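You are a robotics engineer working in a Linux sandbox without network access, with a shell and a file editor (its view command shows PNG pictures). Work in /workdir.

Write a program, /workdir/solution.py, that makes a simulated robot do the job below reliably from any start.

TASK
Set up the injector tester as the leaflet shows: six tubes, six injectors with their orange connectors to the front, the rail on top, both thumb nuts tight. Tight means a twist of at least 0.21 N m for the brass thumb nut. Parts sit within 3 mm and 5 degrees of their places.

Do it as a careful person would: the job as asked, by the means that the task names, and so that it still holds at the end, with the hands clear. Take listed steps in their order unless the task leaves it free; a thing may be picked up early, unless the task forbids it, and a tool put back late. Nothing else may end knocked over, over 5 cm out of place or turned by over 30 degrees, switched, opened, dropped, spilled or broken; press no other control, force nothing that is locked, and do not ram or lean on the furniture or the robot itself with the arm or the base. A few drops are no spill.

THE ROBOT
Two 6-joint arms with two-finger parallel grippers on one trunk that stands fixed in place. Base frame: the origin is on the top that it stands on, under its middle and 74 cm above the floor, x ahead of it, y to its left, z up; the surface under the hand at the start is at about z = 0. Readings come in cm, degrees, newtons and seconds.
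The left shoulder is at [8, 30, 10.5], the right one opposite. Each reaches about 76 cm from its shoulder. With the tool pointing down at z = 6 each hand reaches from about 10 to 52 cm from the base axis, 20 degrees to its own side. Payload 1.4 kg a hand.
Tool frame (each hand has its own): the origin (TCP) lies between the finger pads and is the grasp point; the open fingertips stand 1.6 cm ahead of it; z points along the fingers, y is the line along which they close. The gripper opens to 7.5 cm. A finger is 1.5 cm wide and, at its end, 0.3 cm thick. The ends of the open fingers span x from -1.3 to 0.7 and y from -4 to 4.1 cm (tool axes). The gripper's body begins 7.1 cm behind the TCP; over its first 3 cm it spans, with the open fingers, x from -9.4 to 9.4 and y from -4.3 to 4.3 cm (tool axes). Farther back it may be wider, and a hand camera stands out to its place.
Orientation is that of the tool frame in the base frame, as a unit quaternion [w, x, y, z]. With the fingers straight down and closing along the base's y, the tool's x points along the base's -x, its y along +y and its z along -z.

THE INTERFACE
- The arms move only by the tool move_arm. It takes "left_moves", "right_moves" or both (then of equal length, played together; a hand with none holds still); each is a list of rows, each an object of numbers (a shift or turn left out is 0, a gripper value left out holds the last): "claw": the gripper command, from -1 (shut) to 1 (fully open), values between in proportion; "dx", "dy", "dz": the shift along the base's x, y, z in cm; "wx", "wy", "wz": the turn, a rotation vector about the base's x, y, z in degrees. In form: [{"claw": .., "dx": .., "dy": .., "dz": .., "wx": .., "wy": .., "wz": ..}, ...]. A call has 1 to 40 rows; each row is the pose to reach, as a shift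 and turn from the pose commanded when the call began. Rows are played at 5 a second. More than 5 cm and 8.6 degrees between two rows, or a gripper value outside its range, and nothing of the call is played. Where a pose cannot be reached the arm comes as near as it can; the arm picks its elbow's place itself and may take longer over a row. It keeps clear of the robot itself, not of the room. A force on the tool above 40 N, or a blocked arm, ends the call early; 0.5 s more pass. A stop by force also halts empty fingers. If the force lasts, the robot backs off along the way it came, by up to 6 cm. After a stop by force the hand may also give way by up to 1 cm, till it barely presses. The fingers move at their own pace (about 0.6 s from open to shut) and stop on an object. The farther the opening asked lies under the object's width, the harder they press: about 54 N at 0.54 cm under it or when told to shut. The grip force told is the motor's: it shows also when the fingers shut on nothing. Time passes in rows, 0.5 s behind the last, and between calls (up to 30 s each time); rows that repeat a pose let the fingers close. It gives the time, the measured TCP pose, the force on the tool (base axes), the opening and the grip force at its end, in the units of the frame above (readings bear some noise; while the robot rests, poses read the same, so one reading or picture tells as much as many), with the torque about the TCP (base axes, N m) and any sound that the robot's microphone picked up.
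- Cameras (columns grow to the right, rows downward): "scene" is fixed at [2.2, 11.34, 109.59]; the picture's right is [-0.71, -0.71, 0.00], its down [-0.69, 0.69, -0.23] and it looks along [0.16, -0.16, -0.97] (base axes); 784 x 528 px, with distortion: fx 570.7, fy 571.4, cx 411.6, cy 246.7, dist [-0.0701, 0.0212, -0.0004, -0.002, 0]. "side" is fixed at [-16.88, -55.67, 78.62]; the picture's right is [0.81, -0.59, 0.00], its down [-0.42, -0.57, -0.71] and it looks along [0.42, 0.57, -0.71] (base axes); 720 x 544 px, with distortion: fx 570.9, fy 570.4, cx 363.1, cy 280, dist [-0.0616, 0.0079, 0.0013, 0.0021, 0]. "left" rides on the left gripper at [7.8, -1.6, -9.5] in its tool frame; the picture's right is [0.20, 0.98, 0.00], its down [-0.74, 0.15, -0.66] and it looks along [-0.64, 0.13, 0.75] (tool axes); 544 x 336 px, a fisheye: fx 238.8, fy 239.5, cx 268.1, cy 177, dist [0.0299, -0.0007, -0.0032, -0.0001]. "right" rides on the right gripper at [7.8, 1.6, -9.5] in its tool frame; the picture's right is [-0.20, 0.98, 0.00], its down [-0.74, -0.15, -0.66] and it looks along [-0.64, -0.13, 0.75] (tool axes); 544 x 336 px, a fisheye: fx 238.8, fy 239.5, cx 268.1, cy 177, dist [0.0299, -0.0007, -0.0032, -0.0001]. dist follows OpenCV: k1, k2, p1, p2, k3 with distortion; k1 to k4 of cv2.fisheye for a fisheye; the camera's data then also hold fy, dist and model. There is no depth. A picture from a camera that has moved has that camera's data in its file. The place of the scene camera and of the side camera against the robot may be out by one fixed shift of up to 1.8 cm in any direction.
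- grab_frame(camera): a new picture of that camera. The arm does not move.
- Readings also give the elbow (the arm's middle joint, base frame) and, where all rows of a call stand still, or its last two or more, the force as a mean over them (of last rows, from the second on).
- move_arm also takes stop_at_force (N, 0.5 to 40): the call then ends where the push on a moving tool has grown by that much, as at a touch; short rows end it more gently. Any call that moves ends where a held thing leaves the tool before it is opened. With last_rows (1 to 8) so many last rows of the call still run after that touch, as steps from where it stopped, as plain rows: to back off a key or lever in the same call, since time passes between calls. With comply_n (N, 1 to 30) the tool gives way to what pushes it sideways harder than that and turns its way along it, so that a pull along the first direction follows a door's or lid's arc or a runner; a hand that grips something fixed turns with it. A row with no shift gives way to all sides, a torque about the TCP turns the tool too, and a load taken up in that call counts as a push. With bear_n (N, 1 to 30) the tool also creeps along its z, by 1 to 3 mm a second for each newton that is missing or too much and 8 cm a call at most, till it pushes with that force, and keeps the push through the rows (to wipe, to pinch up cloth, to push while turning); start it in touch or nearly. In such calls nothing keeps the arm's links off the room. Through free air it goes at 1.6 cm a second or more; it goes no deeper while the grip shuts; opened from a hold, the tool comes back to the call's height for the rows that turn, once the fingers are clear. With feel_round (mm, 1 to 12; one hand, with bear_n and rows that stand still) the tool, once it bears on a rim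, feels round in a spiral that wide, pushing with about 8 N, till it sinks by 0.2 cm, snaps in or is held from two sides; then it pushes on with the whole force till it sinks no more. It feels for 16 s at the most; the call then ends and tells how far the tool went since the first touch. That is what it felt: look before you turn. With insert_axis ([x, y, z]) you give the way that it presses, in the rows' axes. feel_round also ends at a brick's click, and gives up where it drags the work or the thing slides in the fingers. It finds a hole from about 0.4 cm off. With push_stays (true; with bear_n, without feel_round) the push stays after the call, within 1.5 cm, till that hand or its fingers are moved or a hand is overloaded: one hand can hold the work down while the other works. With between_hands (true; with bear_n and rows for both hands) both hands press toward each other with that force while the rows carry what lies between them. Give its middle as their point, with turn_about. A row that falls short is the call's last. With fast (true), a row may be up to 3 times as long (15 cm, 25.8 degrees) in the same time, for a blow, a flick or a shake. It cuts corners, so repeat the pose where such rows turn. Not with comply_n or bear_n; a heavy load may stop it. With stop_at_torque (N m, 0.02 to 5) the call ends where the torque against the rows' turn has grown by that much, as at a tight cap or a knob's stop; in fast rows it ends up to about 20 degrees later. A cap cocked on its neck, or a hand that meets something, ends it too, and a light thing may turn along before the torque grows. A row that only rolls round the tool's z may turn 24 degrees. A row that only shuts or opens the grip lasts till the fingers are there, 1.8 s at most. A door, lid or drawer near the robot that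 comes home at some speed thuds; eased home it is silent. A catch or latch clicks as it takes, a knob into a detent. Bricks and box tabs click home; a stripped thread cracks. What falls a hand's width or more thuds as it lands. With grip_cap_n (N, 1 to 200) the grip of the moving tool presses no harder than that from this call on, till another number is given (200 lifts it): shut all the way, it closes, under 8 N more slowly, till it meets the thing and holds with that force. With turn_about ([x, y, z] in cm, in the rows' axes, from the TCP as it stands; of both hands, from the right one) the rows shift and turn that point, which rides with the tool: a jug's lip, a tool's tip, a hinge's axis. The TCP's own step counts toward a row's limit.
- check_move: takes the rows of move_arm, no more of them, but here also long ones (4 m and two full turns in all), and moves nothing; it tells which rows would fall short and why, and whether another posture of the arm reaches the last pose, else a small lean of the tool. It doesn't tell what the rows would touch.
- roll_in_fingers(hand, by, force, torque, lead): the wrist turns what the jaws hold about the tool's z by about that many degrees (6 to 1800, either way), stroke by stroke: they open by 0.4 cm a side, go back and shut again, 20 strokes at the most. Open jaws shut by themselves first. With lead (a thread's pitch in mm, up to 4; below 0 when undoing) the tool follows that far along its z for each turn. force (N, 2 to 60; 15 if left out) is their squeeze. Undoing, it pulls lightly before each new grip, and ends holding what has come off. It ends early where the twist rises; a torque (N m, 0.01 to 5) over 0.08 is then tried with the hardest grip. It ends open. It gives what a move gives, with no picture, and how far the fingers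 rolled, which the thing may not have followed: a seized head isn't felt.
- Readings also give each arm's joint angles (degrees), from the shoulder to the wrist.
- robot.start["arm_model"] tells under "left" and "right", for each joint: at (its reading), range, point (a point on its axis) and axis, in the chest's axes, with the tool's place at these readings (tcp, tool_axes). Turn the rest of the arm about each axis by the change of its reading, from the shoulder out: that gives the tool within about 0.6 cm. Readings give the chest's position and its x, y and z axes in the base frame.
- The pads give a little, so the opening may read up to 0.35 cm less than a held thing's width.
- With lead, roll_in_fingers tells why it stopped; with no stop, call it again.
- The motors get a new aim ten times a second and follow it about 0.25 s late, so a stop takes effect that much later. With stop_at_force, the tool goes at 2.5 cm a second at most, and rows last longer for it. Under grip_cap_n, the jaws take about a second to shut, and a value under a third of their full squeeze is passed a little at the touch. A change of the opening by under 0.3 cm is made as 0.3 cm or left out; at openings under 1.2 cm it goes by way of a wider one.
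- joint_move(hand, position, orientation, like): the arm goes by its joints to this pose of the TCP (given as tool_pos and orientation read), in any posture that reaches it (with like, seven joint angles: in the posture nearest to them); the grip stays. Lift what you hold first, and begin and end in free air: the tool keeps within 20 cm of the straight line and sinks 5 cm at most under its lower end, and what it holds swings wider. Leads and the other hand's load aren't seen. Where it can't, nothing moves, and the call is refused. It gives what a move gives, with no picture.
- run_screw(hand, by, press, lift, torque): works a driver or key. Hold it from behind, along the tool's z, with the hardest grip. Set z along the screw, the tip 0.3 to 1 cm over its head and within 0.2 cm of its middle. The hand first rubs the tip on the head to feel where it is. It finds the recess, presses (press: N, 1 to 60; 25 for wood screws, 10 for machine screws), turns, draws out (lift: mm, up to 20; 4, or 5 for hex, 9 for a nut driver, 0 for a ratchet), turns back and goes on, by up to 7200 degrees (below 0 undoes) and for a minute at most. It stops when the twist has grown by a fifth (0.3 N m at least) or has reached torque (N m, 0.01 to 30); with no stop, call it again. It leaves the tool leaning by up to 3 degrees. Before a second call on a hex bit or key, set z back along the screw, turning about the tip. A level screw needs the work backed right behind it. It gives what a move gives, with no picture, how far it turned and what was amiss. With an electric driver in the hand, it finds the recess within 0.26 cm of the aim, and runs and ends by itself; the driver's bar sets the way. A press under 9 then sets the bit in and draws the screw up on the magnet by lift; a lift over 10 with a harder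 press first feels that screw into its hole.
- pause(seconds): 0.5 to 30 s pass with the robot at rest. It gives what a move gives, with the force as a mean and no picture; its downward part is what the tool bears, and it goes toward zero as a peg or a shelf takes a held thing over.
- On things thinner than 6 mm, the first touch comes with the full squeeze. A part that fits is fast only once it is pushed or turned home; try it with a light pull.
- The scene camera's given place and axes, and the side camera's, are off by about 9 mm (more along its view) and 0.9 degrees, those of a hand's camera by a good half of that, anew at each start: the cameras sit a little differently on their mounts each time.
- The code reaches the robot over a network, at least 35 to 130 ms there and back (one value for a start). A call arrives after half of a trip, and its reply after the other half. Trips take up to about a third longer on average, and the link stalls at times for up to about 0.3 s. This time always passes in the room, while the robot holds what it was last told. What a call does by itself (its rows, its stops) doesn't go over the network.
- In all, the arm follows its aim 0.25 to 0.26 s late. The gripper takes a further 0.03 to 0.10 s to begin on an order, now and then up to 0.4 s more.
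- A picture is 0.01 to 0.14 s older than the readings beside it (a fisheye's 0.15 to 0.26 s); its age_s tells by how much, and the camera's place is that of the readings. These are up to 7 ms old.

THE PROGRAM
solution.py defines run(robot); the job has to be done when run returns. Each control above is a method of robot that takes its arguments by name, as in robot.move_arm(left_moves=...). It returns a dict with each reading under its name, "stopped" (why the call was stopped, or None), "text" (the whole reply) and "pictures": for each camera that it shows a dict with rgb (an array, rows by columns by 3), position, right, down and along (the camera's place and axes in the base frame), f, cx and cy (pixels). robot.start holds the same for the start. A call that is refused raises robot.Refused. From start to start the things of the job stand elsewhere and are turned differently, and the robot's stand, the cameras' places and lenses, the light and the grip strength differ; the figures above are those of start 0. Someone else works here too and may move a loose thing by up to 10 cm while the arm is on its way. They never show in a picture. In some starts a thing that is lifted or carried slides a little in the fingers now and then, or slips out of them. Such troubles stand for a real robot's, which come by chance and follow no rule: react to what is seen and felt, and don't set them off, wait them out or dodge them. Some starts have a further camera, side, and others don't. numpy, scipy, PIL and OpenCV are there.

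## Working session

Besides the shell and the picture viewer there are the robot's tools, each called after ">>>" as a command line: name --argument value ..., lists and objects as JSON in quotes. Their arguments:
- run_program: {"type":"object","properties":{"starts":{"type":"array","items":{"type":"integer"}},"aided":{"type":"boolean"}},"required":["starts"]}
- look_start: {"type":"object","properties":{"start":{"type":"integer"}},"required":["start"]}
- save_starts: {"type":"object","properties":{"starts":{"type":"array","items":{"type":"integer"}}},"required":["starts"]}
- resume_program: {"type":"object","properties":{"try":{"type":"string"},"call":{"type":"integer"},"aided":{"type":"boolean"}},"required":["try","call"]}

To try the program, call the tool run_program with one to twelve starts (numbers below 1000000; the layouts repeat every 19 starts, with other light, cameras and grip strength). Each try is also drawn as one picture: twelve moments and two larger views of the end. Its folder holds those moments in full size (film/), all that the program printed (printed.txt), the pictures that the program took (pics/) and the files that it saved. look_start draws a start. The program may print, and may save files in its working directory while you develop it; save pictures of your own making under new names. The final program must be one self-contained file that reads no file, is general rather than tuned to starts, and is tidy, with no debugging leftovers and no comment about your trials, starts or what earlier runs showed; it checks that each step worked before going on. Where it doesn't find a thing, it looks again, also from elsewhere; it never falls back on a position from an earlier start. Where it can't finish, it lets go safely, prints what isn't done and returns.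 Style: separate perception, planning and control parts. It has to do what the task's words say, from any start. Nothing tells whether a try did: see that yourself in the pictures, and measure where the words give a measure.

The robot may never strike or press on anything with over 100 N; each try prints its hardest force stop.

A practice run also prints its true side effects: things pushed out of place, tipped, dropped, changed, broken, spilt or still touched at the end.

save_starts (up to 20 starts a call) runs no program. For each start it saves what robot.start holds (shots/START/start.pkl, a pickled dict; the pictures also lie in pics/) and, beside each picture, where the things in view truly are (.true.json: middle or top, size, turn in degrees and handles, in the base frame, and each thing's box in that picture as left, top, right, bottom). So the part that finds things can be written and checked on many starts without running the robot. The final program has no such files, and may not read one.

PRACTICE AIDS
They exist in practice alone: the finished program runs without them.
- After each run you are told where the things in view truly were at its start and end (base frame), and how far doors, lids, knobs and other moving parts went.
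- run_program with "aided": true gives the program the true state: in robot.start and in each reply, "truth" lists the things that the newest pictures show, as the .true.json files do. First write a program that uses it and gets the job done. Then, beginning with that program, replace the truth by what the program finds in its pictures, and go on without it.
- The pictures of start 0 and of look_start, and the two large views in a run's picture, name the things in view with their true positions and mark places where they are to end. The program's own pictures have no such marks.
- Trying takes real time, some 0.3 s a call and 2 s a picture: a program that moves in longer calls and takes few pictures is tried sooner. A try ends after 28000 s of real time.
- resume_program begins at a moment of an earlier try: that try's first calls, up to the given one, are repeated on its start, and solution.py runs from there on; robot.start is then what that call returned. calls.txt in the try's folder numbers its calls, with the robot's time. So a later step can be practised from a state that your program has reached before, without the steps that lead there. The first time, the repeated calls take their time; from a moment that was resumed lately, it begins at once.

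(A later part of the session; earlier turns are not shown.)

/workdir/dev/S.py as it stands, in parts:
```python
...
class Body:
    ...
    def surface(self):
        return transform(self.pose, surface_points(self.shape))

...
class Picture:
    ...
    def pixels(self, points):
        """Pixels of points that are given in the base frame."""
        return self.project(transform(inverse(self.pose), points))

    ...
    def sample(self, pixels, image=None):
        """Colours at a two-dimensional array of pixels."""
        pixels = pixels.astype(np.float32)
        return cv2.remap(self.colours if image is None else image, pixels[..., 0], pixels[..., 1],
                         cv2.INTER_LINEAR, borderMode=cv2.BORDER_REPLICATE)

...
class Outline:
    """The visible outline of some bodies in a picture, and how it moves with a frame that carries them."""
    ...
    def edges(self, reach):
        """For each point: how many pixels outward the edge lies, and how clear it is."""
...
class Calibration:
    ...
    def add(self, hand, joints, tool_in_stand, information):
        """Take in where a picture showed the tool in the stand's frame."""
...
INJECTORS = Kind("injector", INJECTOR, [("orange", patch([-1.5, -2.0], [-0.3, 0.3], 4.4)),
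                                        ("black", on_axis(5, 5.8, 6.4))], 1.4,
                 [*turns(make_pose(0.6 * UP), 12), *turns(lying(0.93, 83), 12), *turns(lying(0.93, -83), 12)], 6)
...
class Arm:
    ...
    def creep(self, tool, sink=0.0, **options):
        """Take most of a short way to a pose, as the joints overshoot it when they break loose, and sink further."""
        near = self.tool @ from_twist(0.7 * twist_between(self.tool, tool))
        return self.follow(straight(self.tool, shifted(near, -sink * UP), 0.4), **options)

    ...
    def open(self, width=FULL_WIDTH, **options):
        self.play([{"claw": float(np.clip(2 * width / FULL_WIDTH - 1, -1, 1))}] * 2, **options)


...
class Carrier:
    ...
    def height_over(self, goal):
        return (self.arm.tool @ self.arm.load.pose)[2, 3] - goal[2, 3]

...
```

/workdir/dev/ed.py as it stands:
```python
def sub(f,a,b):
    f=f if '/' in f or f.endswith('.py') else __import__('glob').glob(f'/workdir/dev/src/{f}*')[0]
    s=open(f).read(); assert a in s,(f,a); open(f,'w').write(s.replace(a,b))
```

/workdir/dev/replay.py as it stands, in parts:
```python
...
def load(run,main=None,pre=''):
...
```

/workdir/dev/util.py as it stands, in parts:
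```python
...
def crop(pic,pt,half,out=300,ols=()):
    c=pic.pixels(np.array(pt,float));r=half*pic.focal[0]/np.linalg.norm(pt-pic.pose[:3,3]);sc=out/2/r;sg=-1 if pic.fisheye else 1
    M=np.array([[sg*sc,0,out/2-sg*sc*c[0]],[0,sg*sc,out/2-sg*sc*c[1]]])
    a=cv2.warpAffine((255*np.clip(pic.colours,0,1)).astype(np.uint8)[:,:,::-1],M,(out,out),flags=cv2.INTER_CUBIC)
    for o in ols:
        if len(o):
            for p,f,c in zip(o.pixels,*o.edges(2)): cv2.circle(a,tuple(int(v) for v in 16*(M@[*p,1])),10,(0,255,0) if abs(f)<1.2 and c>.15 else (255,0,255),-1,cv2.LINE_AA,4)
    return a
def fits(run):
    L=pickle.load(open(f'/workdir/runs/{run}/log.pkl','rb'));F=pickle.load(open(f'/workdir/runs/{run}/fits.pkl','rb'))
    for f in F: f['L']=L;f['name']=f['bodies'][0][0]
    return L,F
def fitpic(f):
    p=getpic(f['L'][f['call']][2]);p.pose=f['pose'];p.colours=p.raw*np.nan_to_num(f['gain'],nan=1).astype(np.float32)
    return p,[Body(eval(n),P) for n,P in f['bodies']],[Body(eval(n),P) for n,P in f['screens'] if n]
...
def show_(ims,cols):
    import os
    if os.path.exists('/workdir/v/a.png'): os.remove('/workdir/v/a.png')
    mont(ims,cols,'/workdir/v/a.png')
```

```bash
cd /workdir/dev; cat src/90_job.py; cat hook.py p11.py p0.py probe.sh mk.sh
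```

```text
# ======================================================================================
# Control: the job
# ======================================================================================

# The outer places come first, while there is room for the hand beside them.
PLACES = [*[(kind, slot) for kind in (TUBES, INJECTORS) for slot in (0, 5, 1, 4, 2, 3)],
          (RAILS, 0), (NUTS, 0), (NUTS, 1)]
TRIES_PER_STEP = 10


class Job:
    """The steps of the job in their order, and what is done when one of them fails."""

    def __init__(self, robot):
        self.rig = Rig(robot)
        self.bench = Bench(self.rig.calibration)
        self.eyes = Eyes(self.rig, self.bench)
        self.scout = Scout(self.rig, self.bench, self.eyes)
        self.failed_holds = collections.defaultdict(list)
        self.done = set()
        self.last_seen = None
        *parts, rail, left_nut, right_nut = [(self.install, *place) for place in PLACES]
        # One nut that is tightened alone levers the rail up, so both are run down first and tightened by turns.
        self.steps = [(self.prepare,), *parts, (self.inspect, (INJECTORS,)), rail, (self.inspect, (RAILS, INJECTORS)),
                      left_nut, (self.turn_nut, 0, 0.0), right_nut, (self.turn_nut, 1, SNUG),
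                      (self.turn_nut, 0, FIRM), (self.turn_nut, 1, FIRM), (self.turn_nut, 0, PROOF)]

    def prepare(self):
        """Clear the scene camera's view, find the things and calibrate the arms."""
        arms = list(self.rig.arms.values())
        for arm in arms:
            found = self.eyes.find_mount(arm)
            self.fly(arm, park_pose(arm.hand))
            if not found:
                self.eyes.find_mount(arm)
        if not (self.eyes.find_stand() or any(self.seek_stand(arm) for arm in arms)):
            raise Trouble("the stand is not to be seen")
        self.survey_anew()
        for arm in reversed(arms):
            self.scout.calibrate(arm)
            self.scout.park(arm)
        self.survey_anew()
        self.scout.settle_doubts()
        self.scout.search(self.bench.stand.position)

    def fly(self, arm, pose):
        """Go to a pose above everything, as long as it is not known where things are."""
        arm.move(self.rig.space(arm, []).way(arm.tool, pose, STUD_TOP + 3) or [])

    def seek_stand(self, arm):
        """Look for the stand with a hand's camera from high above the bench."""
        for heading in DEG * np.array([-45, 0]) * SIDE[arm.hand]:
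            self.fly(arm, tool_pose(arm_base(arm.hand) + rot_z(heading) @ [36, 0, 17], heading, 30 * DEG))
            if found := self.eyes.find_stand(arm):
                break
        self.fly(arm, park_pose(arm.hand))
        return found

    def survey_anew(self):
        """Take the loose things from the scene picture; they are believed unless there are too many of a kind."""
        self.bench.things.clear()
        self.eyes.survey()
        for thing in self.bench.things:
            if len(self.bench.loose(thing.kind)) <= thing.kind.number:
                thing.trust = BELIEVED

    def transfer(self, things, targets, failed):
        """Move one of some things toward one of some stations. Returns the carrier's arm, the thing and its station."""
        plan = plan_transfer(self.bench, things, targets, failed[1:])
        if plan is None:
            for thing in things:
                thing.trust = DOUBTED
            raise Trouble(f"no hand can take a {things[0].kind.name} as it lies")
        note('== PLAN', plan.hold.kind.name, plan.hold.hand, 'grip', GRIPS[plan.hold.kind].index(plan.hold.grip), plan.cost, pz(plan.origin.part.pose), '->', pz(plan.target.part.pose), plan.pick.tool[:3, 2])  #D
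        carrier = Carrier(self.scout, plan)
        try:
            return carrier.arm, carrier.run(), plan.target
        except Trouble:
            failed.append(plan.hold)
            raise
        finally:
            self.last_seen = carrier.arm.tool[:3, 3]

    def install(self, kind, slot):
        """Take a loose part of a kind and put it in its place, or where it can be taken better."""
        bench = self.bench
        if kind in (TUBES, INJECTORS) and (RAILS, 0) in bench.placed:
            bench.loosen(RAILS, 0, bench.part(RAILS, 0).pose)
        if kind is not RAILS and (rails := bench.occupants(RAILS, bench.seat(RAILS, 0))):
            self.transfer(rails, resting_places(bench, RAILS), [])
            return
        if kind in bench.missing() and self.find_lost(kind, slot):
            return
        seat = Station(bench, kind, bench.seat(kind, slot), plays=[0.7])
        things = [thing for thing in bench.loose(kind) if bench.is_in_stand(thing.pose)] or bench.loose(kind)
        if not things:
            raise Trouble(f"no loose {kind.name} is to be found")
        arm, thing, station = self.transfer(things, [seat], self.failed_holds[kind, slot])
        if station is seat:
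            bench.things.remove(thing)
            bench.put(kind, slot)
            sight = self.eyes.look(arm)
            overlay('placed', sight.picture, bench.obstacles(), sight.screens)  #D
            if kind is not RAILS and not self.eyes.check_part(sight, kind, slot)[1] and not self.verify([(kind, slot)]):
                raise Trouble(f"the {kind.name} does not sit right")

    def find_lost(self, kind, slot):
        """Search for a lost part. Returns whether it has fallen into its place."""
        origin = self.bench.stand.position if self.last_seen is None else self.last_seen
        if np.linalg.norm(origin[:2] - self.bench.seat(kind, slot)[:2, 3]) < 4:
            self.bench.put(kind, slot)
            if self.verify([(kind, slot)]):
                return True
        self.scout.search(origin)
        return False

    def verify(self, keys):
        """Whether some placed parts show in their places; those that do not count as loose again."""
        amiss = self.scout.inspect(keys)
        for (kind, slot), match in amiss.items():
            note('NOT SEATED', kind.name, slot)  #D
            self.bench.loosen(kind, slot, match.pose if is_seen(kind, match) else None)
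        return not amiss

    def inspect(self, kinds):
        if not self.verify([key for key in self.bench.placed if key[0] in kinds]):
            raise Trouble("a part does not sit right")

    def turn_nut(self, slot, twist):
        turner = NutTurner(self.scout, slot)
        if not turner.arrive():
            self.bench.loosen(NUTS, slot, None)
            raise Trouble("the nut is not on its stud")
        turner.run_down()
        if twist:
            turner.tighten(twist)
        turner.leave()

    def take_stock(self):
        """After a trouble, find out how things stand."""
        for arm in sorted(self.rig.arms.values(), key=lambda arm: -arm.tool[2, 3]):
            self.scout.park(arm)
        self.eyes.survey(fallen=True)
        self.scout.settle_doubts()

    def open_steps(self):
        """The steps that are still to be done; a part that has come loose opens the checks after it again."""
        steps = []
        for step in self.steps:
            if step[1:] not in self.bench.placed if step[0] == self.install else steps or step not in self.done:
                self.done.discard(step)
                steps.append(step)
        return steps

    def work(self):
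        restore(self)  #D
        tries, trouble = collections.Counter(), None
        while (steps := self.open_steps()) and tries[steps[0]] < TRIES_PER_STEP:
            keep(self)  #D
            tries[steps[0]] += 1
            action, *arguments = steps[0]
            try:
                if trouble and action != self.prepare:
                    self.take_stock()
                trouble = None
                action(*arguments)
                self.done.add(steps[0])
            except Trouble as new_trouble:
                trouble = new_trouble
                note('TROUBLE', trouble, snd(self.rig.readings))  #D
        self.finish(trouble)

    def finish(self, trouble):
        """Take the hands away and tell what is not done."""
        for arm in self.rig.arms.values():
            with contextlib.suppress(Trouble):
                if arm.reading("grasp_force") > 5:
                    arm.open(arm.width + 1.5)
                self.scout.park(arm)
        steps = self.open_steps()
        for action, *arguments in steps:
            if action == self.install:
                print(f"Not done: {arguments[0].name} {arguments[1] + 1} is not in its place.")
        print(f"Not done: the thumb nuts are not both proved tight ({trouble})." if steps else "The tester is set up.")


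def run(robot):
    Job(robot).work()




# ---- dev hook ----
import pickle as _pk, time as _tm, traceback as _tb, os as _os
np.set_printoptions(suppress=True,linewidth=170,precision=2)
class _H: log=[]; notes=[]; npic=0; ncall=0; truth=None; replay=None; out='.'; k=0
def note(*a):
    s=f'[{_H.ncall}] '+' '.join(f'{x:.2f}' if isinstance(x,(float,np.floating)) else str(x) for x in a); _H.notes.append(s)
def tw(a,b):
    t=twist_between(a,b); return np.r_[t[:3],t[3:]/DEG]
def pz(p): return np.r_[p[:3,3],yaw_of(p)/DEG,tilt_of(p)/DEG]
def overlay(tag,pic,bodies,screens=(),sc=2):
    a=cv2.resize((255*np.clip(pic.colours,0,1)).astype(np.uint8)[:,:,::-1],None,fx=sc,fy=sc,interpolation=cv2.INTER_CUBIC)
    o=Outline(pic,bodies,screens,np.eye(4))
    if len(o):
        for p,f,c in zip(o.pixels,*o.edges(2)):
            cv2.circle(a,tuple(int(v) for v in ((p+.5)*sc-.5)*16),10,(0,255,0) if abs(f)<1.2 and c>.15 else (255,0,255),-1,cv2.LINE_AA,4)
    _H.k+=1
    cv2.imwrite(f'{_H.out}/o{_H.ncall:04d}_{tag}.jpg',a[::-1,::-1] if pic.fisheye else a,[1,85])
class _Proxy:
    def __init__(s,robot): s._r=robot; s.start=robot.start; s.Refused=robot.Refused; s._keep('start',{},robot.start,0)
    def _keep(s,name,kw,r,dt):
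        r=dict(r); 
        if r.get('pictures'): r['pictures']={c:{**p,'rgb':cv2.imencode('.png',np.asarray(p['rgb']))[1]} for c,p in r['pictures'].items()}
        if r.get('truth'): _H.truth=r['truth']
        _H.log.append((name,kw,r,dt))
    def __getattr__(s,name):
        f=getattr(s._r,name)
        def g(**kw):
            t=_tm.time(); r=f(**kw); _H.ncall+=1; s._keep(name,kw,r,_tm.time()-t); return r
        return g
def _kinds(): return {k.name:k for k in (LEAFLETS,HOLDERS,RAILS,TUBES,INJECTORS,NUTS)}
def keep(job):
    _pk.dump(dict(cal=job.rig.calibration.__dict__,mounts={h:a.mount for h,a in job.rig.arms.items()},scene=job.eyes.scene_in_stand,placed={(k.name,s):p for (k,s),p in job.bench.placed.items()},gains=job.rig.gains,
      done=[i for i,st in enumerate(job.steps) if st in job.done],last=job.last_seen,things=[(t.kind.name,t.pose,t.trust) for t in job.bench.things]),open(f'{_H.out}/state{_H.ncall:04d}.pkl','wb'))
    open(f'{_H.out}/notes.txt','w').write('\n'.join(_H.notes)+'\n')
def restore(job):
    import base64
    _H.job=job
    if globals().get('_STATE'):
        s=_pk.loads(base64.b64decode(_STATE));K=_kinds();job.rig.calibration.__dict__.update(s['cal']);job.eyes.scene_in_stand=s['scene'];job.rig.gains=s.get('gains',{})
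        job.done={job.steps[i] for i in s.get('done',[0])};job.last_seen=s.get('last')
        for h,a in job.rig.arms.items(): a.mount=s['mounts'][h]
        job.bench.placed={(K[k],i):p for (k,i),p in s['placed'].items()};job.bench.things=[Thing(K[t[0]],t[1],t[2] if len(t)>2 else 1) for t in s.get('things',[])]
        if 'left_tool_pos' not in job.rig.readings: job.rig.readings=job.rig.robot.pause(seconds=.5)
    if 'setup' in globals(): setup(job)
def tr(name,p):
    t=[t for t in _H.truth or [] if name[-4:] in t['name'] and 'holder' not in t['name']]
    t=min(t,key=lambda t:np.linalg.norm(np.array(t['centre'])-p),default=None)
    return t and (t['centre'],t['yaw'],t['tilt'],t['foot_top_z'])
def snd(r): return [l for l in r['text'].split('\n') if not l.startswith(('left_','right_','chest','time_s','stopped in'))and 'allow a turn' not in l]
_run=run
_H.fits=[];_SN={id(globals()[n]):n for n in ('STAND','TUBE','INJECTOR','RAIL','NUT','HOLDER','LEAFLET')}
_gs=gripper_shape
def gripper_shape(h,w):
    s=_gs(h,w);_SN[id(s)]=f'gripper_shape({h!r},{float(w)})';return s
_fo=fit_outline
def fit_outline(picture,bodies,screens,frame,cov,search=True):
    m=_fo(picture,bodies,screens,frame,cov,search)
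    if picture.fisheye: _H.fits.append(dict(call=picture.call,pose=picture.pose,gain=picture.colours[100,200]/picture.raw[100,200],bodies=[(_SN.get(id(b.shape)),b.pose) for b in bodies],screens=[(_SN.get(id(b.shape)),b.pose) for b in screens],frame=frame,cov=cov,search=search,result=m.pose,q=m.quality))
    return m
_pi=Picture.__init__
def _pinit(s,d): _pi(s,d);s.call=_H.ncall
Picture.__init__=_pinit
def run(robot):
    t=_tm.time()
    try: _run(_Proxy(robot))
    except Exception: note(_tb.format_exc()); print(_tb.format_exc()[-700:])
    finally:
        note('calls',_H.ncall,'real',_tm.time()-t,'in calls',sum(x[3] for x in _H.log))
        open(f'{_H.out}/notes.txt','w').write('\n'.join(_H.notes)+'\n')
        if not _H.replay: _pk.dump(_H.log,open('log.pkl','wb'));_pk.dump(_H.fits,open('fits.pkl','wb'))
        print('\n'.join(n[:80] for n in _H.notes if ('] TROUBLE' in n or 'NOT SEATED' in n) and 'injected' not in n)[-330:],_H.notes[-1])

def setup(job):
    rng=np.random.default_rng(int(abs(job.rig.arms['left'].reading('tool_pos').sum())*1000)); job.drop=0
    def step(kind,slot,n):
        if (kind,slot) not in step.seen: step.seen.add((kind,slot)); job.drop=n
    step.seen=set()
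    inst=Job.install
    def install(self,kind,slot):
        step(kind,slot,1); inst(self,kind,slot)
    Job.install=install
    def nut(k):
        step(NUTS,k,1)
        if NUTS in job.bench.missing(): job.scout.search(job.last_seen)
        things=job.bench.loose(NUTS); t=min(things,key=lambda t:np.linalg.norm(t.position-job.last_seen))
        rests=[r for r in resting_places(job.bench,NUTS) if tilt_of(r.part.pose)<.1]
        if job.transfer([t],rests,[])[2] not in rests: raise Trouble('next leg')
    job.steps=[(job.prepare,),(job.install,TUBES,1),(job.install,TUBES,4),(job.install,INJECTORS,1),(job.install,INJECTORS,4),(nut,0)]
    ap=Carrier.approach
    def approach(self,stations):
        if job.drop:
            job.drop-=1; a=self.arm; h=rng.uniform(1,6.5)
            way=job.rig.space(a,[],load=a.load).raised(a.tool,job.rig.space(a,[],load=a.load).lowest(a.tool)+h)
            a.move_to(way); a.play([{'dz':1.0,'dx':rng.normal()*.3,'dy':rng.normal()*.3,'claw':2*(a.width+.7)/7.5-1}]*3); a.play([{'dz':1.5}]); a.open(0)
            job.rig.picture('scene'); note('DROPPED',self.kind.name,h,[(t['centre'],t['yaw'],t['tilt'],t['foot_top_z']) for t in _H.truth if t['tilt']>3 and 'leaf' not in t['name']])
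            raise Trouble('injected drop')
        return ap(self,stations)
    Carrier.approach=approach
#!/bin/bash
# probe.sh p7.py [state.pkl]  -> solution.py
cd /workdir/dev; ./mk.sh; cat S.py $1 hook.py > ../solution.py
if [ -n "$2" ]; then echo "_STATE='$(base64 -w0 $2)'" >> ../solution.py; fi
python3 -m py_compile ../solution.py
#!/bin/bash
cd /workdir; cat dev/src/*.py > dev/S.py
```

```bash
cd /workdir; grep -n -E "^\[(21[0-9]|22[0-9])\]" runs/019_start2/notes.txt | grep -v "  load" | cut -c1-230; grep -E "^\[96\]" runs/019_start11/notes.txt | cut -c1-200; cat dev/util.py | head -60
```

```text
205:[212] look right 657 0.87 [ 0.09  0.06 -0.    0.25 -0.12 -0.13]
208:[212] align [ 0.07 -0.01  0.01  0.17 -0.2  -0.01] ([30.8, 1.9, 16.2], -90.0, 1, [12.7, 19.6])
209:[213]   down [-0.14 -0.12  2.14 -0.28  0.33  0.15] [1.7 2.9 0.2] 
210:[214]   down [ 0.01 -0.12  1.93 -0.24  0.34 -0.07] [0.4 0.5 1. ] 
211:[215]   down [-0.03  0.09  1.34 -0.01  0.14  0.08] [1.9 3.3 1.8] 
212:[216]   down [-0.12  0.    1.   -0.16  0.24  0.17] [2.3 3.4 1.6] 
213:[217]   down [-0.04 -0.07  0.63 -0.23  0.23 -0.07] [2.6 4.1 2.4] 
214:[218]   down [-0.08  0.03  0.26  0.16 -0.3   0.1 ] [2.7 3.3 1.4] 
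215:[219]   down [ 0.02  0.09  0.09  0.29 -0.29  0.01] [1.5 1.4 2.1] 
216:[220]   down [ 0.04  0.04  0.01  0.51 -0.15 -0.05] [1.3 2.7 5.9] 
217:[221]   down [ 0.04  0.06 -0.02  0.47 -0.04  0.07] [-2.4 -1.2  5.5] 
218:[222]   down [-0.02  0.07 -0.06  0.12 -0.08  0.11] [ 0.   1.2 11.8] 
219:[223] look right 692 0.85 [ 0.09 -0.01 -0.12 -0.   -0.37 -0.06]
222:[223] lowered 0 [-0.02  0.02  0.05  0.38 -0.31  0.07] ([30.7, 1.9, 13.8], -90.0, 1, [10.4, 17.2])
223:[226] look right 742 0.86 [ 0.09  0.07 -0.01  0.23 -0.18  0.03]
224:[226] check injector 1 0.96 114 0.69  [ 0.01 -0.02  0.03  0.02  0.13 -2.88] ([30.7, 1.9, 13.8], -94.0, 0, [10.4, 17.2])
225:[226] == PLAN injector right grip 0 4.31 [ 34.13 -42.25   0.72 -13.58   0.04] -> [ 31.23 -12.01  10.4   -0.03   0.  ] [ 0.25 -0.06 -0.97]
[96] look left 674 0.82 [ 0.03  0.01 -0.07 -0.26 -0.13  0.1 ]
[96]   load 0.08 0.43 119 [ 0.    0.   -0.    0.01 -0.02 -0.  ]
[96]   load 0.35 0.43 123 [ 0.03  0.   -0.05  0.01 -0.35 -0.  ]
[96]   load 0.70 0.43 126 [ 0.06  0.   -0.09  0.01 -0.62 -0.  ]
[96] CARRY TROUBLE the tube is not in the fingers as it should be []
from S import *
import pickle,json,glob,time
np.set_printoptions(suppress=True,linewidth=170,precision=3)
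def joints(r,h): return np.array(r[h+'_joint angles'])[[0,1,3,4,5,6]]*DEG
def toolpose(r,h):
    o=r[h+'_orientation']; return make_pose(r[h+'_tool_pos'],Rotation.from_quat(o[1:]+o[:1]).as_matrix())
def draw(pic,outs,sc=3,edges=True,gamma=1.0):
    a=(255*np.clip(pic.raw,0,1)**gamma).astype(np.uint8)[:,:,::-1]
    a=cv2.resize(a,None,fx=sc,fy=sc,interpolation=cv2.INTER_CUBIC)
    for o in outs:
        if not len(o): continue
        off,cl=o.edges(2)
        for p,f,c in zip(o.pixels,off,cl):
            good=abs(f)<1.2 and c>0.15
            cv2.circle(a,tuple(int(v) for v in ((p+.5)*sc-.5)*16),16 if sc>1.5 else 8,(0,255,0) if good else (255,0,255),-1,cv2.LINE_AA,4)
    return a[::-1,::-1].copy() if pic.fisheye else a
def mont(ims,cols,out):
    H=max(i.shape[0] for i in ims);W=max(i.shape[1] for i in ims)
    ims=[cv2.copyMakeBorder(i,0,H-i.shape[0],0,W-i.shape[1],0) for i in ims]
    while len(ims)%cols: ims.append(ims[0]*0)
    cv2.imwrite(out,np.vstack([np.hstack(ims[i:i+cols]) for i in range(0,len(ims),cols)]))
def getpic(r):
    c,p=list(r['pictures'].items())[0]; return Picture({**p,'rgb':cv2.imdecode(p['rgb'],1)})
def views(run):
    L=pickle.load(open(f'/workdir/runs/{run}/log.pkl','rb'));V,stand=pickle.load(open(f'/workdir/runs/{run}/views.pkl','rb'));g={}
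    for v in V:
        v['pic']=p=getpic(L[v['call']][2]);v['truth']=L[0][2]['truth'];v['stand']=stand;v['run']=run
        if 'h' in v: p.pose=v['tool']@v['mount']
        g[v.get('h')]=v['gain']=p.balance(stand[1,3],g.get(v.get('h')))
    return V
def crop(pic,pt,half,out=300,ols=()):
    c=pic.pixels(np.array(pt,float));r=half*pic.focal[0]/np.linalg.norm(pt-pic.pose[:3,3]);sc=out/2/r;sg=-1 if pic.fisheye else 1
    M=np.array([[sg*sc,0,out/2-sg*sc*c[0]],[0,sg*sc,out/2-sg*sc*c[1]]])
    a=cv2.warpAffine((255*np.clip(pic.colours,0,1)).astype(np.uint8)[:,:,::-1],M,(out,out),flags=cv2.INTER_CUBIC)
    for o in ols:
        if len(o):
            for p,f,c in zip(o.pixels,*o.edges(2)): cv2.circle(a,tuple(int(v) for v in 16*(M@[*p,1])),10,(0,255,0) if abs(f)<1.2 and c>.15 else (255,0,255),-1,cv2.LINE_AA,4)
    return a
def fits(run):
    L=pickle.load(open(f'/workdir/runs/{run}/log.pkl','rb'));F=pickle.load(open(f'/workdir/runs/{run}/fits.pkl','rb'))
    for f in F: f['L']=L;f['name']=f['bodies'][0][0]
    return L,F
def fitpic(f):
    p=getpic(f['L'][f['call']][2]);p.pose=f['pose'];p.colours=p.raw*np.nan_to_num(f['gain'],nan=1).astype(np.float32)
    return p,[Body(eval(n),P) for n,P in f['bodies']],[Body(eval(n),P) for n,P in f['screens'] if n]
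def tw(a,b):
    t=twist_between(a,b); return np.r_[t[:3],t[3:]/DEG]
def show_(ims,cols):
    import os
    if os.path.exists('/workdir/v/a.png'): os.remove('/workdir/v/a.png')
    mont(ims,cols,'/workdir/v/a.png')
```

```bash
cd /workdir/dev; ./mk.sh; cat > z2.py <<'E'
from util import *
L,F=fits('019_start11')
f=[f for f in F if f['call']==96 and f['name']=='TUBE'][0]
p,b,s=fitpic(f)
o=Outline(p,b,s,f['frame'])
off,cl=o.edges(2)
for paint in set(o.paints):
    m=o.paints==paint
    print(paint,m.sum(),((abs(off[m])<1.2)&(cl[m]>.15)).mean())
    inn=p.sample((o.pixels[m]-2.5*o.normals[m])[None])[0];out=p.sample((o.pixels[m]+2.5*o.normals[m])[None])[0]
    if paint in('white','glass'):
        for a,c,x,y in list(zip(inn,out,off[m],cl[m]))[::5]: print('  ',a,c,round(x,1),round(y,2))
show_([crop(p,b[0].surface.mean(0),7,420,[o])],1)
E
python3 z2.py
```

```text
glass 26 0.3076923076923077
   [0.48  0.463 0.424] [0.53  0.504 0.446] 0.2 0.21
   [0.515 0.501 0.462] [0.524 0.487 0.434] -0.9 0.05
   [0.546 0.477 0.367] [0.63  0.532 0.395] 0.5 0.5
   [0.464 0.455 0.413] [0.524 0.499 0.452] 2.2 0.5
   [0.469 0.453 0.406] [0.603 0.574 0.522] -1.7 0.5
   [0.494 0.482 0.434] [0.48  0.446 0.402] 0.2 0.03
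any 24 0.5
white 42 0.11904761904761904
   [0.241 0.192 0.157] [0.397 0.12  0.08 ] -2.5 0.0
   [0.154 0.139 0.113] [0.131 0.107 0.079] -2.2 0.0
   [0.15  0.136 0.112] [0.093 0.082 0.062] -2.0 0.0
   [0.395 0.351 0.283] [0.397 0.388 0.341] -0.4 0.11
   [0.534 0.477 0.387] [0.429 0.415 0.352] -0.3 0.18
   [0.551 0.494 0.396] [0.506 0.485 0.418] -0.6 0.1
   [0.189 0.133 0.106] [0.462 0.095 0.055] -2.5 0.0
   [0.229 0.189 0.155] [0.49  0.105 0.071] -2.5 0.0
   [0.245 0.199 0.164] [0.463 0.128 0.098] -0.6 0.0
line 27 0.9259259259259259
```

View /workdir/v/a.png

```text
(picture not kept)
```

```bash
cd /workdir/dev; cat > z2.py <<'E'
import glob,re,collections,numpy as np
R=collections.defaultdict(list)
for f in sorted(glob.glob('../runs/01[89]*/notes.txt')):
    kind=None;d=collections.defaultdict(float)
    for l in open(f):
        m=re.match(r'\[(\d+)\] == PLAN (\w+)',l)
        if m: kind=m[2]
        m=re.match(r'\[(\d+)\]   load (\S+) (\S+)',l)
        if m: d[kind,m[1]]=max(d[kind,m[1]],float(m[3]))
    for (k,c),q in d.items(): R[k].append((q,f.split('/')[2],c))
for k,v in R.items():
    v.sort();print(k,len(v),np.percentile([x[0] for x in v],[5,25,50]),v[:6])
E
python3 z2.py
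```

```text
tube 208 [0.73 0.79 0.83] [(0.43, '019_start11', '96'), (0.6, '019_start11', '80'), (0.64, '019_start11', '83'), (0.65, '019_start11', '140'), (0.65, '019_start11', '226'), (0.7, '018_start13', '66')]
injector 199 [0.65 0.73 0.77] [(0.56, '018_start3', '419'), (0.59, '019_start11', '337'), (0.61, '019_start11', '242'), (0.61, '019_start11', '335'), (0.61, '019_start11', '346'), (0.63, '019_start1', '224')]
rail 27 [0.696 0.74  0.8  ] [(0.67, '018_start3', '444'), (0.69, '018_start3', '461'), (0.71, '018_start18', '505'), (0.71, '018_start18', '519'), (0.73, '018_start18', '493'), (0.73, '018_start3', '465')]
thumb 78 [0.8555 0.94   0.97  ] [(0.45, '019_start9', '439'), (0.8, '018_start3', '527'), (0.81, '018_start3', '619'), (0.83, '019_start15', '291'), (0.86, '019_start17', '367'), (0.88, '018_start18', '556')]
```

```bash
cd /workdir/dev; cat > e1.py <<'E'
from ed import sub
sub('75','''        best = None
        for shift, pitch, turn in ((0.08, 0.7, 2), (0.35, 4, 5), (0.7, 12, 12)):''','''        best, seen = None, False
        for shift, pitch, turn, least in ((0.08, 0.7, 2, 0.3), (0.35, 4, 5, 0.42), (0.7, 12, 12, 0.5)):''')
sub('75','''                best = match
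            elif best.quality > 0.7:
                break
        if best.quality > 0.5:''','''                best, seen = match, match.quality > least
            elif best.quality > 0.7:
                break
        if seen:''')
sub('75','''        return best.quality > 0.5
''','''        return seen
''')
sub('80','''        """Lower the held part, in short steps where it enters and where it comes home, until it bears push."""
        arm, least, stalls = self.arm, np.inf, 0
        for _ in range(30):
            height = self.height_over(goal)
            if height < -0.05 or stalls > 4:
                break''','''        """Lower the held part, in short steps where it enters and comes home, until it bears push; then ease off."""
        arm, least, stalls = self.arm, np.inf, []
        for _ in range(30):
            height = self.height_over(goal)
            if height < -0.05 or len(stalls) > 4:
                break''')
sub('80','''            stalls = stalls + 1 if height - self.height_over(goal) < 0.5 * step else 0
''','''            short = step - height + self.height_over(goal)
            stalls = stalls + [0 if stopped else short] if short > 0.5 * step else []
''')
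sub('80','''28):
                break

    def put(''','''28):
                break
        if sum(stalls) > 0.1:
            arm.creep(arm.tool, -0.7 * sum(stalls))

    def put(''')
sub('90','plays=[0.7])','plays=(1.2, 0.7) if kind is INJECTORS else (0.7,))')
E
python3 e1.py; ./mk.sh
cat > z2.py <<'E'
from util import *
import re,ast
for run in sorted(glob.glob('../runs/019*')):
    L=pickle.load(open(run+'/log.pkl','rb'))
    seen=set()
    for l in open(run+'/notes.txt'):
        m=re.match(r'\[(\d+)\] (survey|around \[.*?\]) (\[.*\])',l)
        if not m: continue
        c=int(m[1]);T={}
        for x in L[:c+1]:
            if x[2].get('truth') and (x[0]=='start' or x[1].get('camera')=='scene'): T={i:t for i,t in enumerate(x[2]['truth'])}
        for t in ast.literal_eval(m[3]):
            k,tr,x,y=t[:4];tilt=t[-1]
            nm={'thu':'nut','inj':'fuel inj','hol':'holder'}.get(k,k)
            ds=[np.hypot(q['centre'][0]-x,q['centre'][1]-y) for q in T.values() if nm in q['name'] or (k=='inj' and 'injector' in q['name'] and 'holder' not in q['name'])]
            lim={'lea':14,'tub':2.5 if tilt<10 else 7,'inj':2.5 if tilt<10 else 5}.get(k,3)
            key=(k,round(x/3),round(y/3),tr)
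            if min(ds,default=99)>lim and key not in seen:
                seen.add(key);h=[q['centre'][:2] for q in T.values() if 'holder' in q['name']]
                print(run[12:],c,m[2][:6],t,'holder',h)
E
python3 z2.py | cut -c1-130
```

```text
start0 8 survey ('lea', 0, 56, 4, 0) holder []
start0 8 survey ('hol', 0, 25, -35, 0) holder []
start0 8 survey ('tub', 0, 38, 34, 0) holder []
start0 62 survey ('lea', 1, 57, 4, 0) holder [[24.6, -33.7]]
start1 8 survey ('lea', 0, 55, -4, 0) holder []
start1 8 survey ('lea', 0, 54, -14, 0) holder []
start1 8 survey ('hol', 0, 33, -32, 0) holder []
start1 8 survey ('inj', 0, 29, -26, 0) holder []
start1 8 survey ('inj', 0, 30, -31, 0) holder []
start1 8 survey ('inj', 0, 37, -35, 0) holder []
start1 44 survey ('hol', 0, 32, -31, 0) holder []
start1 62 survey ('lea', 1, 54, -3, 0) holder []
start1 62 survey ('hol', 1, 32, -31, 0) holder []
start1 170 survey ('hol', 1, 31, -30, 0) holder []
start1 170 survey ('lea', 0, 52, -13, 0) holder []
start1 232 survey ('tub', 0, 36, -35, 90) holder []
start11 8 survey ('lea', 0, 57, -5, 1) holder [[21.8, -38.5]]
start11 8 survey ('lea', 0, 57, -16, 1) holder [[21.8, -38.5]]
start11 8 survey ('inj', 0, 51, 8, 0) holder [[21.8, -38.5]]
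start11 44 survey ('lea', 0, 58, -4, 1) holder [[21.8, -38.5]]
start11 62 survey ('lea', 1, 58, -4, 1) holder [[21.8, -38.5]]
start11 62 survey ('lea', 1, 58, -15, 1) holder [[21.8, -38.5]]
start11 62 survey ('tub', 0, 30, 5, 90) holder [[21.8, -38.5]]
start11 183 survey ('tub', 0, 45, 15, 0) holder [[21.8, -38.5]]
start11 183 survey ('tub', 0, 17, -41, 90) holder [[21.8, -38.5]]
start11 365 survey ('tub', 0, 26, -33, 90) holder [[22.0, -38.7]]
start15 8 survey ('lea', 0, 56, 11, 0) holder []
start15 8 survey ('hol', 0, 34, -27, 0) holder []
start15 8 survey ('tub', 0, 40, 39, 0) holder []
start15 8 survey ('tub', 0, 45, 32, 0) holder []
start15 8 survey ('tub', 0, 30, 33, 0) holder []
start15 8 survey ('tub', 0, 27, 47, 0) holder []
start15 8 survey ('tub', 0, 41, 49, 0) holder []
start15 8 survey ('tub', 0, 24, 27, 0) holder []
start15 8 survey ('inj', 0, 31, -21, 0) holder []
start15 8 survey ('inj', 0, 31, -26, 0) holder []
start15 8 survey ('inj', 0, 30, -31, 0) holder []
start15 8 survey ('inj', 0, 37, -22, 0) holder []
start15 8 survey ('inj', 0, 37, -27, 0) holder []
start15 8 survey ('inj', 0, 37, -32, 0) holder []
start15 43 survey ('lea', 0, 54, 9, 0) holder []
start15 43 survey ('lea', 0, 53, -2, 0) holder []
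start15 61 survey ('lea', 1, 54, 9, 0) holder []
start15 61 survey ('lea', 1, 53, -2, 0) holder []
start15 61 survey ('hol', 1, 32, -28, 0) holder []
start15 115 survey ('tub', 0, 39, 48, 0) holder []
start15 226 survey ('hol', 1, 31, -28, 0) holder []
start15 274 survey ('hol', 0, 31, -28, 0) holder []
start17 8 survey ('lea', 0, 56, -11, 1) holder []
start17 8 survey ('lea', 0, 58, -33, 0) holder []
start17 8 survey ('hol', 0, 34, -39, 0) holder []
start17 8 survey ('inj', 0, 38, -38, 0) holder []
start17 41 survey ('lea', 0, 55, -12, 1) holder []
start17 41 survey ('lea', 0, 56, -23, 1) holder []
start17 67 survey ('lea', 2, 55, -12, 0) holder []
start17 67 survey ('hol', 1, 33, -40, 0) holder []
start17 67 survey ('lea', 0, 56, -22, 1) holder []
start17 251 survey ('tub', 0, 37, -23, 90) holder []
start17 305 survey ('tub', 2, 36, -24, 90) holder []
start17 305 survey ('tub', 0, 37, -34, 0) holder []
start17 459 survey ('lea', 1, 56, -22, 1) holder []
start2 8 survey ('lea', 0, 58, -17, 1) holder []
start2 8 survey ('hol', 0, 32, -37, 0) holder []
start2 44 survey ('inj', 0, 2, -56, 0) holder []
start2 79 survey ('lea', 1, 58, -17, 1) holder []
start2 79 survey ('hol', 1, 32, -37, 0) holder []
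start2 294 survey ('hol', 1, 31, -38, 0) holder []
start4 8 survey ('lea', 0, 59, -9, 0) holder []
start4 8 survey ('lea', 0, 59, -20, 0) holder []
start4 8 survey ('hol', 0, 30, -35, 0) holder []
start4 8 survey ('tub', 0, 46, 21, 0) holder []
start4 8 survey ('tub', 0, 30, 27, 0) holder []
start4 8 survey ('tub', 0, 37, 29, 0) holder []
start4 8 survey ('tub', 0, 20, 18, 0) holder []
start4 8 survey ('tub', 0, 28, 21, 0) holder []
start4 8 survey ('inj', 0, 27, -35, 0) holder []
start4 8 survey ('inj', 0, 33, -29, 0) holder []
start4 8 survey ('inj', 0, 34, -39, 0) holder []
start4 8 survey ('inj', 0, 28, -39, 0) holder []
start4 41 survey ('lea', 0, 57, -9, 0) holder []
start4 41 survey ('hol', 0, 28, -36, 0) holder []
start4 62 survey ('lea', 1, 57, -9, 0) holder []
start4 62 survey ('hol', 1, 28, -36, 0) holder []
start4 62 survey ('tub', 1, 20, 27, 0) holder []
start4 124 survey ('tub', 0, 20, 27, 0) holder []
start4 124 survey ('lea', 0, 57, -21, 0) holder []
start4 124 survey ('tub', 0, 12, 21, 0) holder []
start4 124 survey ('tub', 0, 31, -29, 90) holder []
start4 343 survey ('lea', 1, 57, -20, 0) holder []
start6 8 survey ('lea', 0, 57, 16, 0) holder []
start6 8 survey ('lea', 0, 56, 4, 0) holder []
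start6 8 survey ('hol', 0, 30, -27, 0) holder []
start6 8 survey ('inj', 0, 27, -22, 0) holder []
start6 8 survey ('inj', 0, 27, -27, 0) holder []
start6 43 survey ('hol', 0, 28, -27, 0) holder []
start6 59 survey ('lea', 1, 56, 15, 0) holder []
start6 59 survey ('hol', 1, 28, -27, 0) holder []
start6 59 survey ('thu', 0, 64, -66, 180) holder []
start6 124 survey ('tub', 0, 26, -29, 90) holder []
start6 134 around ('tub', 0, 60.9, 28.6, 1.5, 80.0, 90.0) holder []
start6 199 survey ('thu', 0, 65, -65, 90) holder []
start6 350 survey ('thu', 1, 64, -66, 180) holder []
start8 8 survey ('lea', 0, 57, -12, 0) holder [[25.0, -35.5]]
start8 8 survey ('tub', 0, 46, 37, 0) holder [[25.0, -35.5]]
start8 8 survey ('tub', 0, 32, 29, 0) holder [[25.0, -35.5]]
start8 8 survey ('tub', 0, 26, 25, 0) holder [[25.0, -35.5]]
start8 8 survey ('tub', 0, 33, 23, 0) holder [[25.0, -35.5]]
start8 8 survey ('tub', 0, 24, 34, 0) holder [[25.0, -35.5]]
start8 8 survey ('tub', 0, 20, 20, 0) holder [[25.0, -35.5]]
start8 8 survey ('inj', 0, 22, -27, 0) holder [[25.0, -35.5]]
start8 8 survey ('inj', 0, 29, -28, 0) holder [[25.0, -35.5]]
start8 8 survey ('thu', 0, 46, -25, 0) holder [[25.0, -35.5]]
start8 45 survey ('lea', 0, 58, -15, 0) holder [[25.0, -35.5]]
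start8 66 survey ('lea', 1, 58, -15, 0) holder [[25.0, -35.5]]
start9 7 survey ('lea', 0, 57, 16, 0) holder []
start9 7 survey ('hol', 0, 23, -11, 0) holder []
start9 40 survey ('lea', 0, 57, 17, 0) holder []
start9 40 survey ('hol', 0, 23, -10, 0) holder []
start9 56 survey ('lea', 1, 57, 17, 0) holder []
start9 56 survey ('hol', 1, 23, -10, 0) holder []
start9 134 around ('tub', 0, 28.9, 18.8, 1.5, 89.6, 90.0) holder []
start9 304 survey ('hol', 1, 21, -10, 0) holder []
start9 324 survey ('hol', 2, 21, -10, 0) holder []
start9 324 survey ('hol', 0, 64, 0, 0) holder []
start9 341 survey ('hol', 2, 64, 1, 0) holder []
start9 368 survey ('hol', 2, 65, 1, 0) holder []
start9 427 survey ('lea', 0, 57, 6, 0) holder []
start9 455 survey ('lea', 1, 57, 6, 0) holder []
```

```bash
cd /workdir; for s in 4 6 8 9 17; do echo "--- $s"; awk '/DROPPED thumb/{f=1} f' runs/019_start$s/notes.txt | grep -E "DROPPED|PLAN|\] TROUBLE|gripped|lowered" | cut -c1-200 | sed 's/  */ /g' | awk '!s[substr($0,6)]++' | head -9; done
```

```text
--- 4
[340] DROPPED thumb nut 3.43 [([12.2, 23.9, 1.5], 15.0, 90, [-0.3, 3.3]), ([12.5, 36.2, 1.5], 160.0, 90, [-0.6, 3.6]), ([22.9, 30.4, 1.5], -104.0, 90, [-0.6, 3.6]), ([49.4, -28.0, 1.0], 170.0, 180, [0
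[340] TROUBLE injected drop []
[351] TROUBLE no hand can take a thumb nut as it lies []
--- 6
[305] DROPPED thumb nut 1.99 [([35.7, 48.8, 1.5], -73.0, 90, [-0.6, 3.6]), ([59.3, 37.8, 1.5], -94.0, 90, [-0.3, 3.3]), ([39.7, -25.3, 1.0], 55.0, 180, [0.0, 1.9])]
[305] TROUBLE injected drop []
[314] TROUBLE no hand can take a thumb nut as it lies []
--- 8
[298] DROPPED thumb nut 2.81 [([17.4, 27.8, 1.5], -178.0, 90, [-0.2, 3.3]), ([54.2, 32.2, 1.5], -104.0, 90, [-0.4, 3.5]), ([47.4, -23.8, 1.0], 151.0, 180, [0.0, 1.9])]
[298] TROUBLE injected drop ['stops so far: 1, the hardest at 44 N']
[305] TROUBLE no hand can take a thumb nut as it lies ['stops so far: 1, the hardest at 44 N']
--- 9
[301] DROPPED thumb nut 3.46 [([33.5, 45.2, 4.8], -128.0, 36, [-0.5, 10.1]), ([49.5, 59.0, 1.5], -68.0, 90, [-0.5, 3.5]), ([39.5, -2.9, 1.2], -68.0, 53, [-0.8, 3.3])]
[301] TROUBLE injected drop []
[317] == PLAN thumb nut right grip 1 66.17 [ 39.26 -3.01 2.5 31.54 178.7 ] -> [14.47 9.19 1.39 0. 90. ] [-0.27 0.67 -0.69]
[321] TROUBLE there is no room to take the thumb nut as planned []
[332] == PLAN thumb nut left grip 1 64.55 [ 39.49 -3.08 2.33 96.08 162.67] -> [ 29.2 55.89 1.39 -60. 90. ] [ 0.61 -0.3 -0.73]
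[349] == PLAN thumb nut right grip 1 60.41 [ 39.03 -2.94 2.54 108.38 170.22] -> [14.45 9.15 1.39 0. 90. ] [-0.31 0.62 -0.72]
[365] TROUBLE the right arm stopped: stopped in row 2 (right hand): the force on the tool passed its limit at 42 N (the readings are from after the stop); the commanded pose is now the measured one ['
[376] == PLAN thumb nut right grip 1 60.25 [ 39.01 -2.63 2.49 68.96 173.16] -> [14.43 9.14 1.39 0. 90. ] [-0.28 0.66 -0.7 ]
[382] TROUBLE there is no room to take the thumb nut as planned ['stops so far: 1, the hardest at 42 N']
--- 17
[302] DROPPED thumb nut 5.83 [([23.2, 2.0, 1.5], -171.0, 90, [-0.5, 3.5]), ([31.3, 27.4, 1.5], -79.0, 90, [-0.6, 3.7])]
[302] TROUBLE injected drop []
[313] TROUBLE no hand can take a thumb nut as it lies []
[329] == PLAN thumb nut right grip 1 42.66 [ 46.56 -29.32 2.24 -113.42 164.4 ] -> [ 19.67 -40.15 1.39 -120. 90. ] [-0.04 -0.55 -0.83]
[333] TROUBLE there is no room to take the thumb nut as planned []
[340] == PLAN thumb nut right grip 1 43.25 [ 46.59 -29.38 2.22 -116.59 164.41] -> [ 19.66 -40.15 1.39 -120. 90. ] [ 0.04 -0.59 -0.81]
[350] gripped 2.87 [-4. -1. 0.8] 57.0
[367] lowered 0 [ 0.17 -0.08 0.26 1.27 -0.51 -0.32] ([18.8, -41.6, 1.4], 45.0, 79, [-0.2, 3.1])
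[369] TROUBLE next leg []
```

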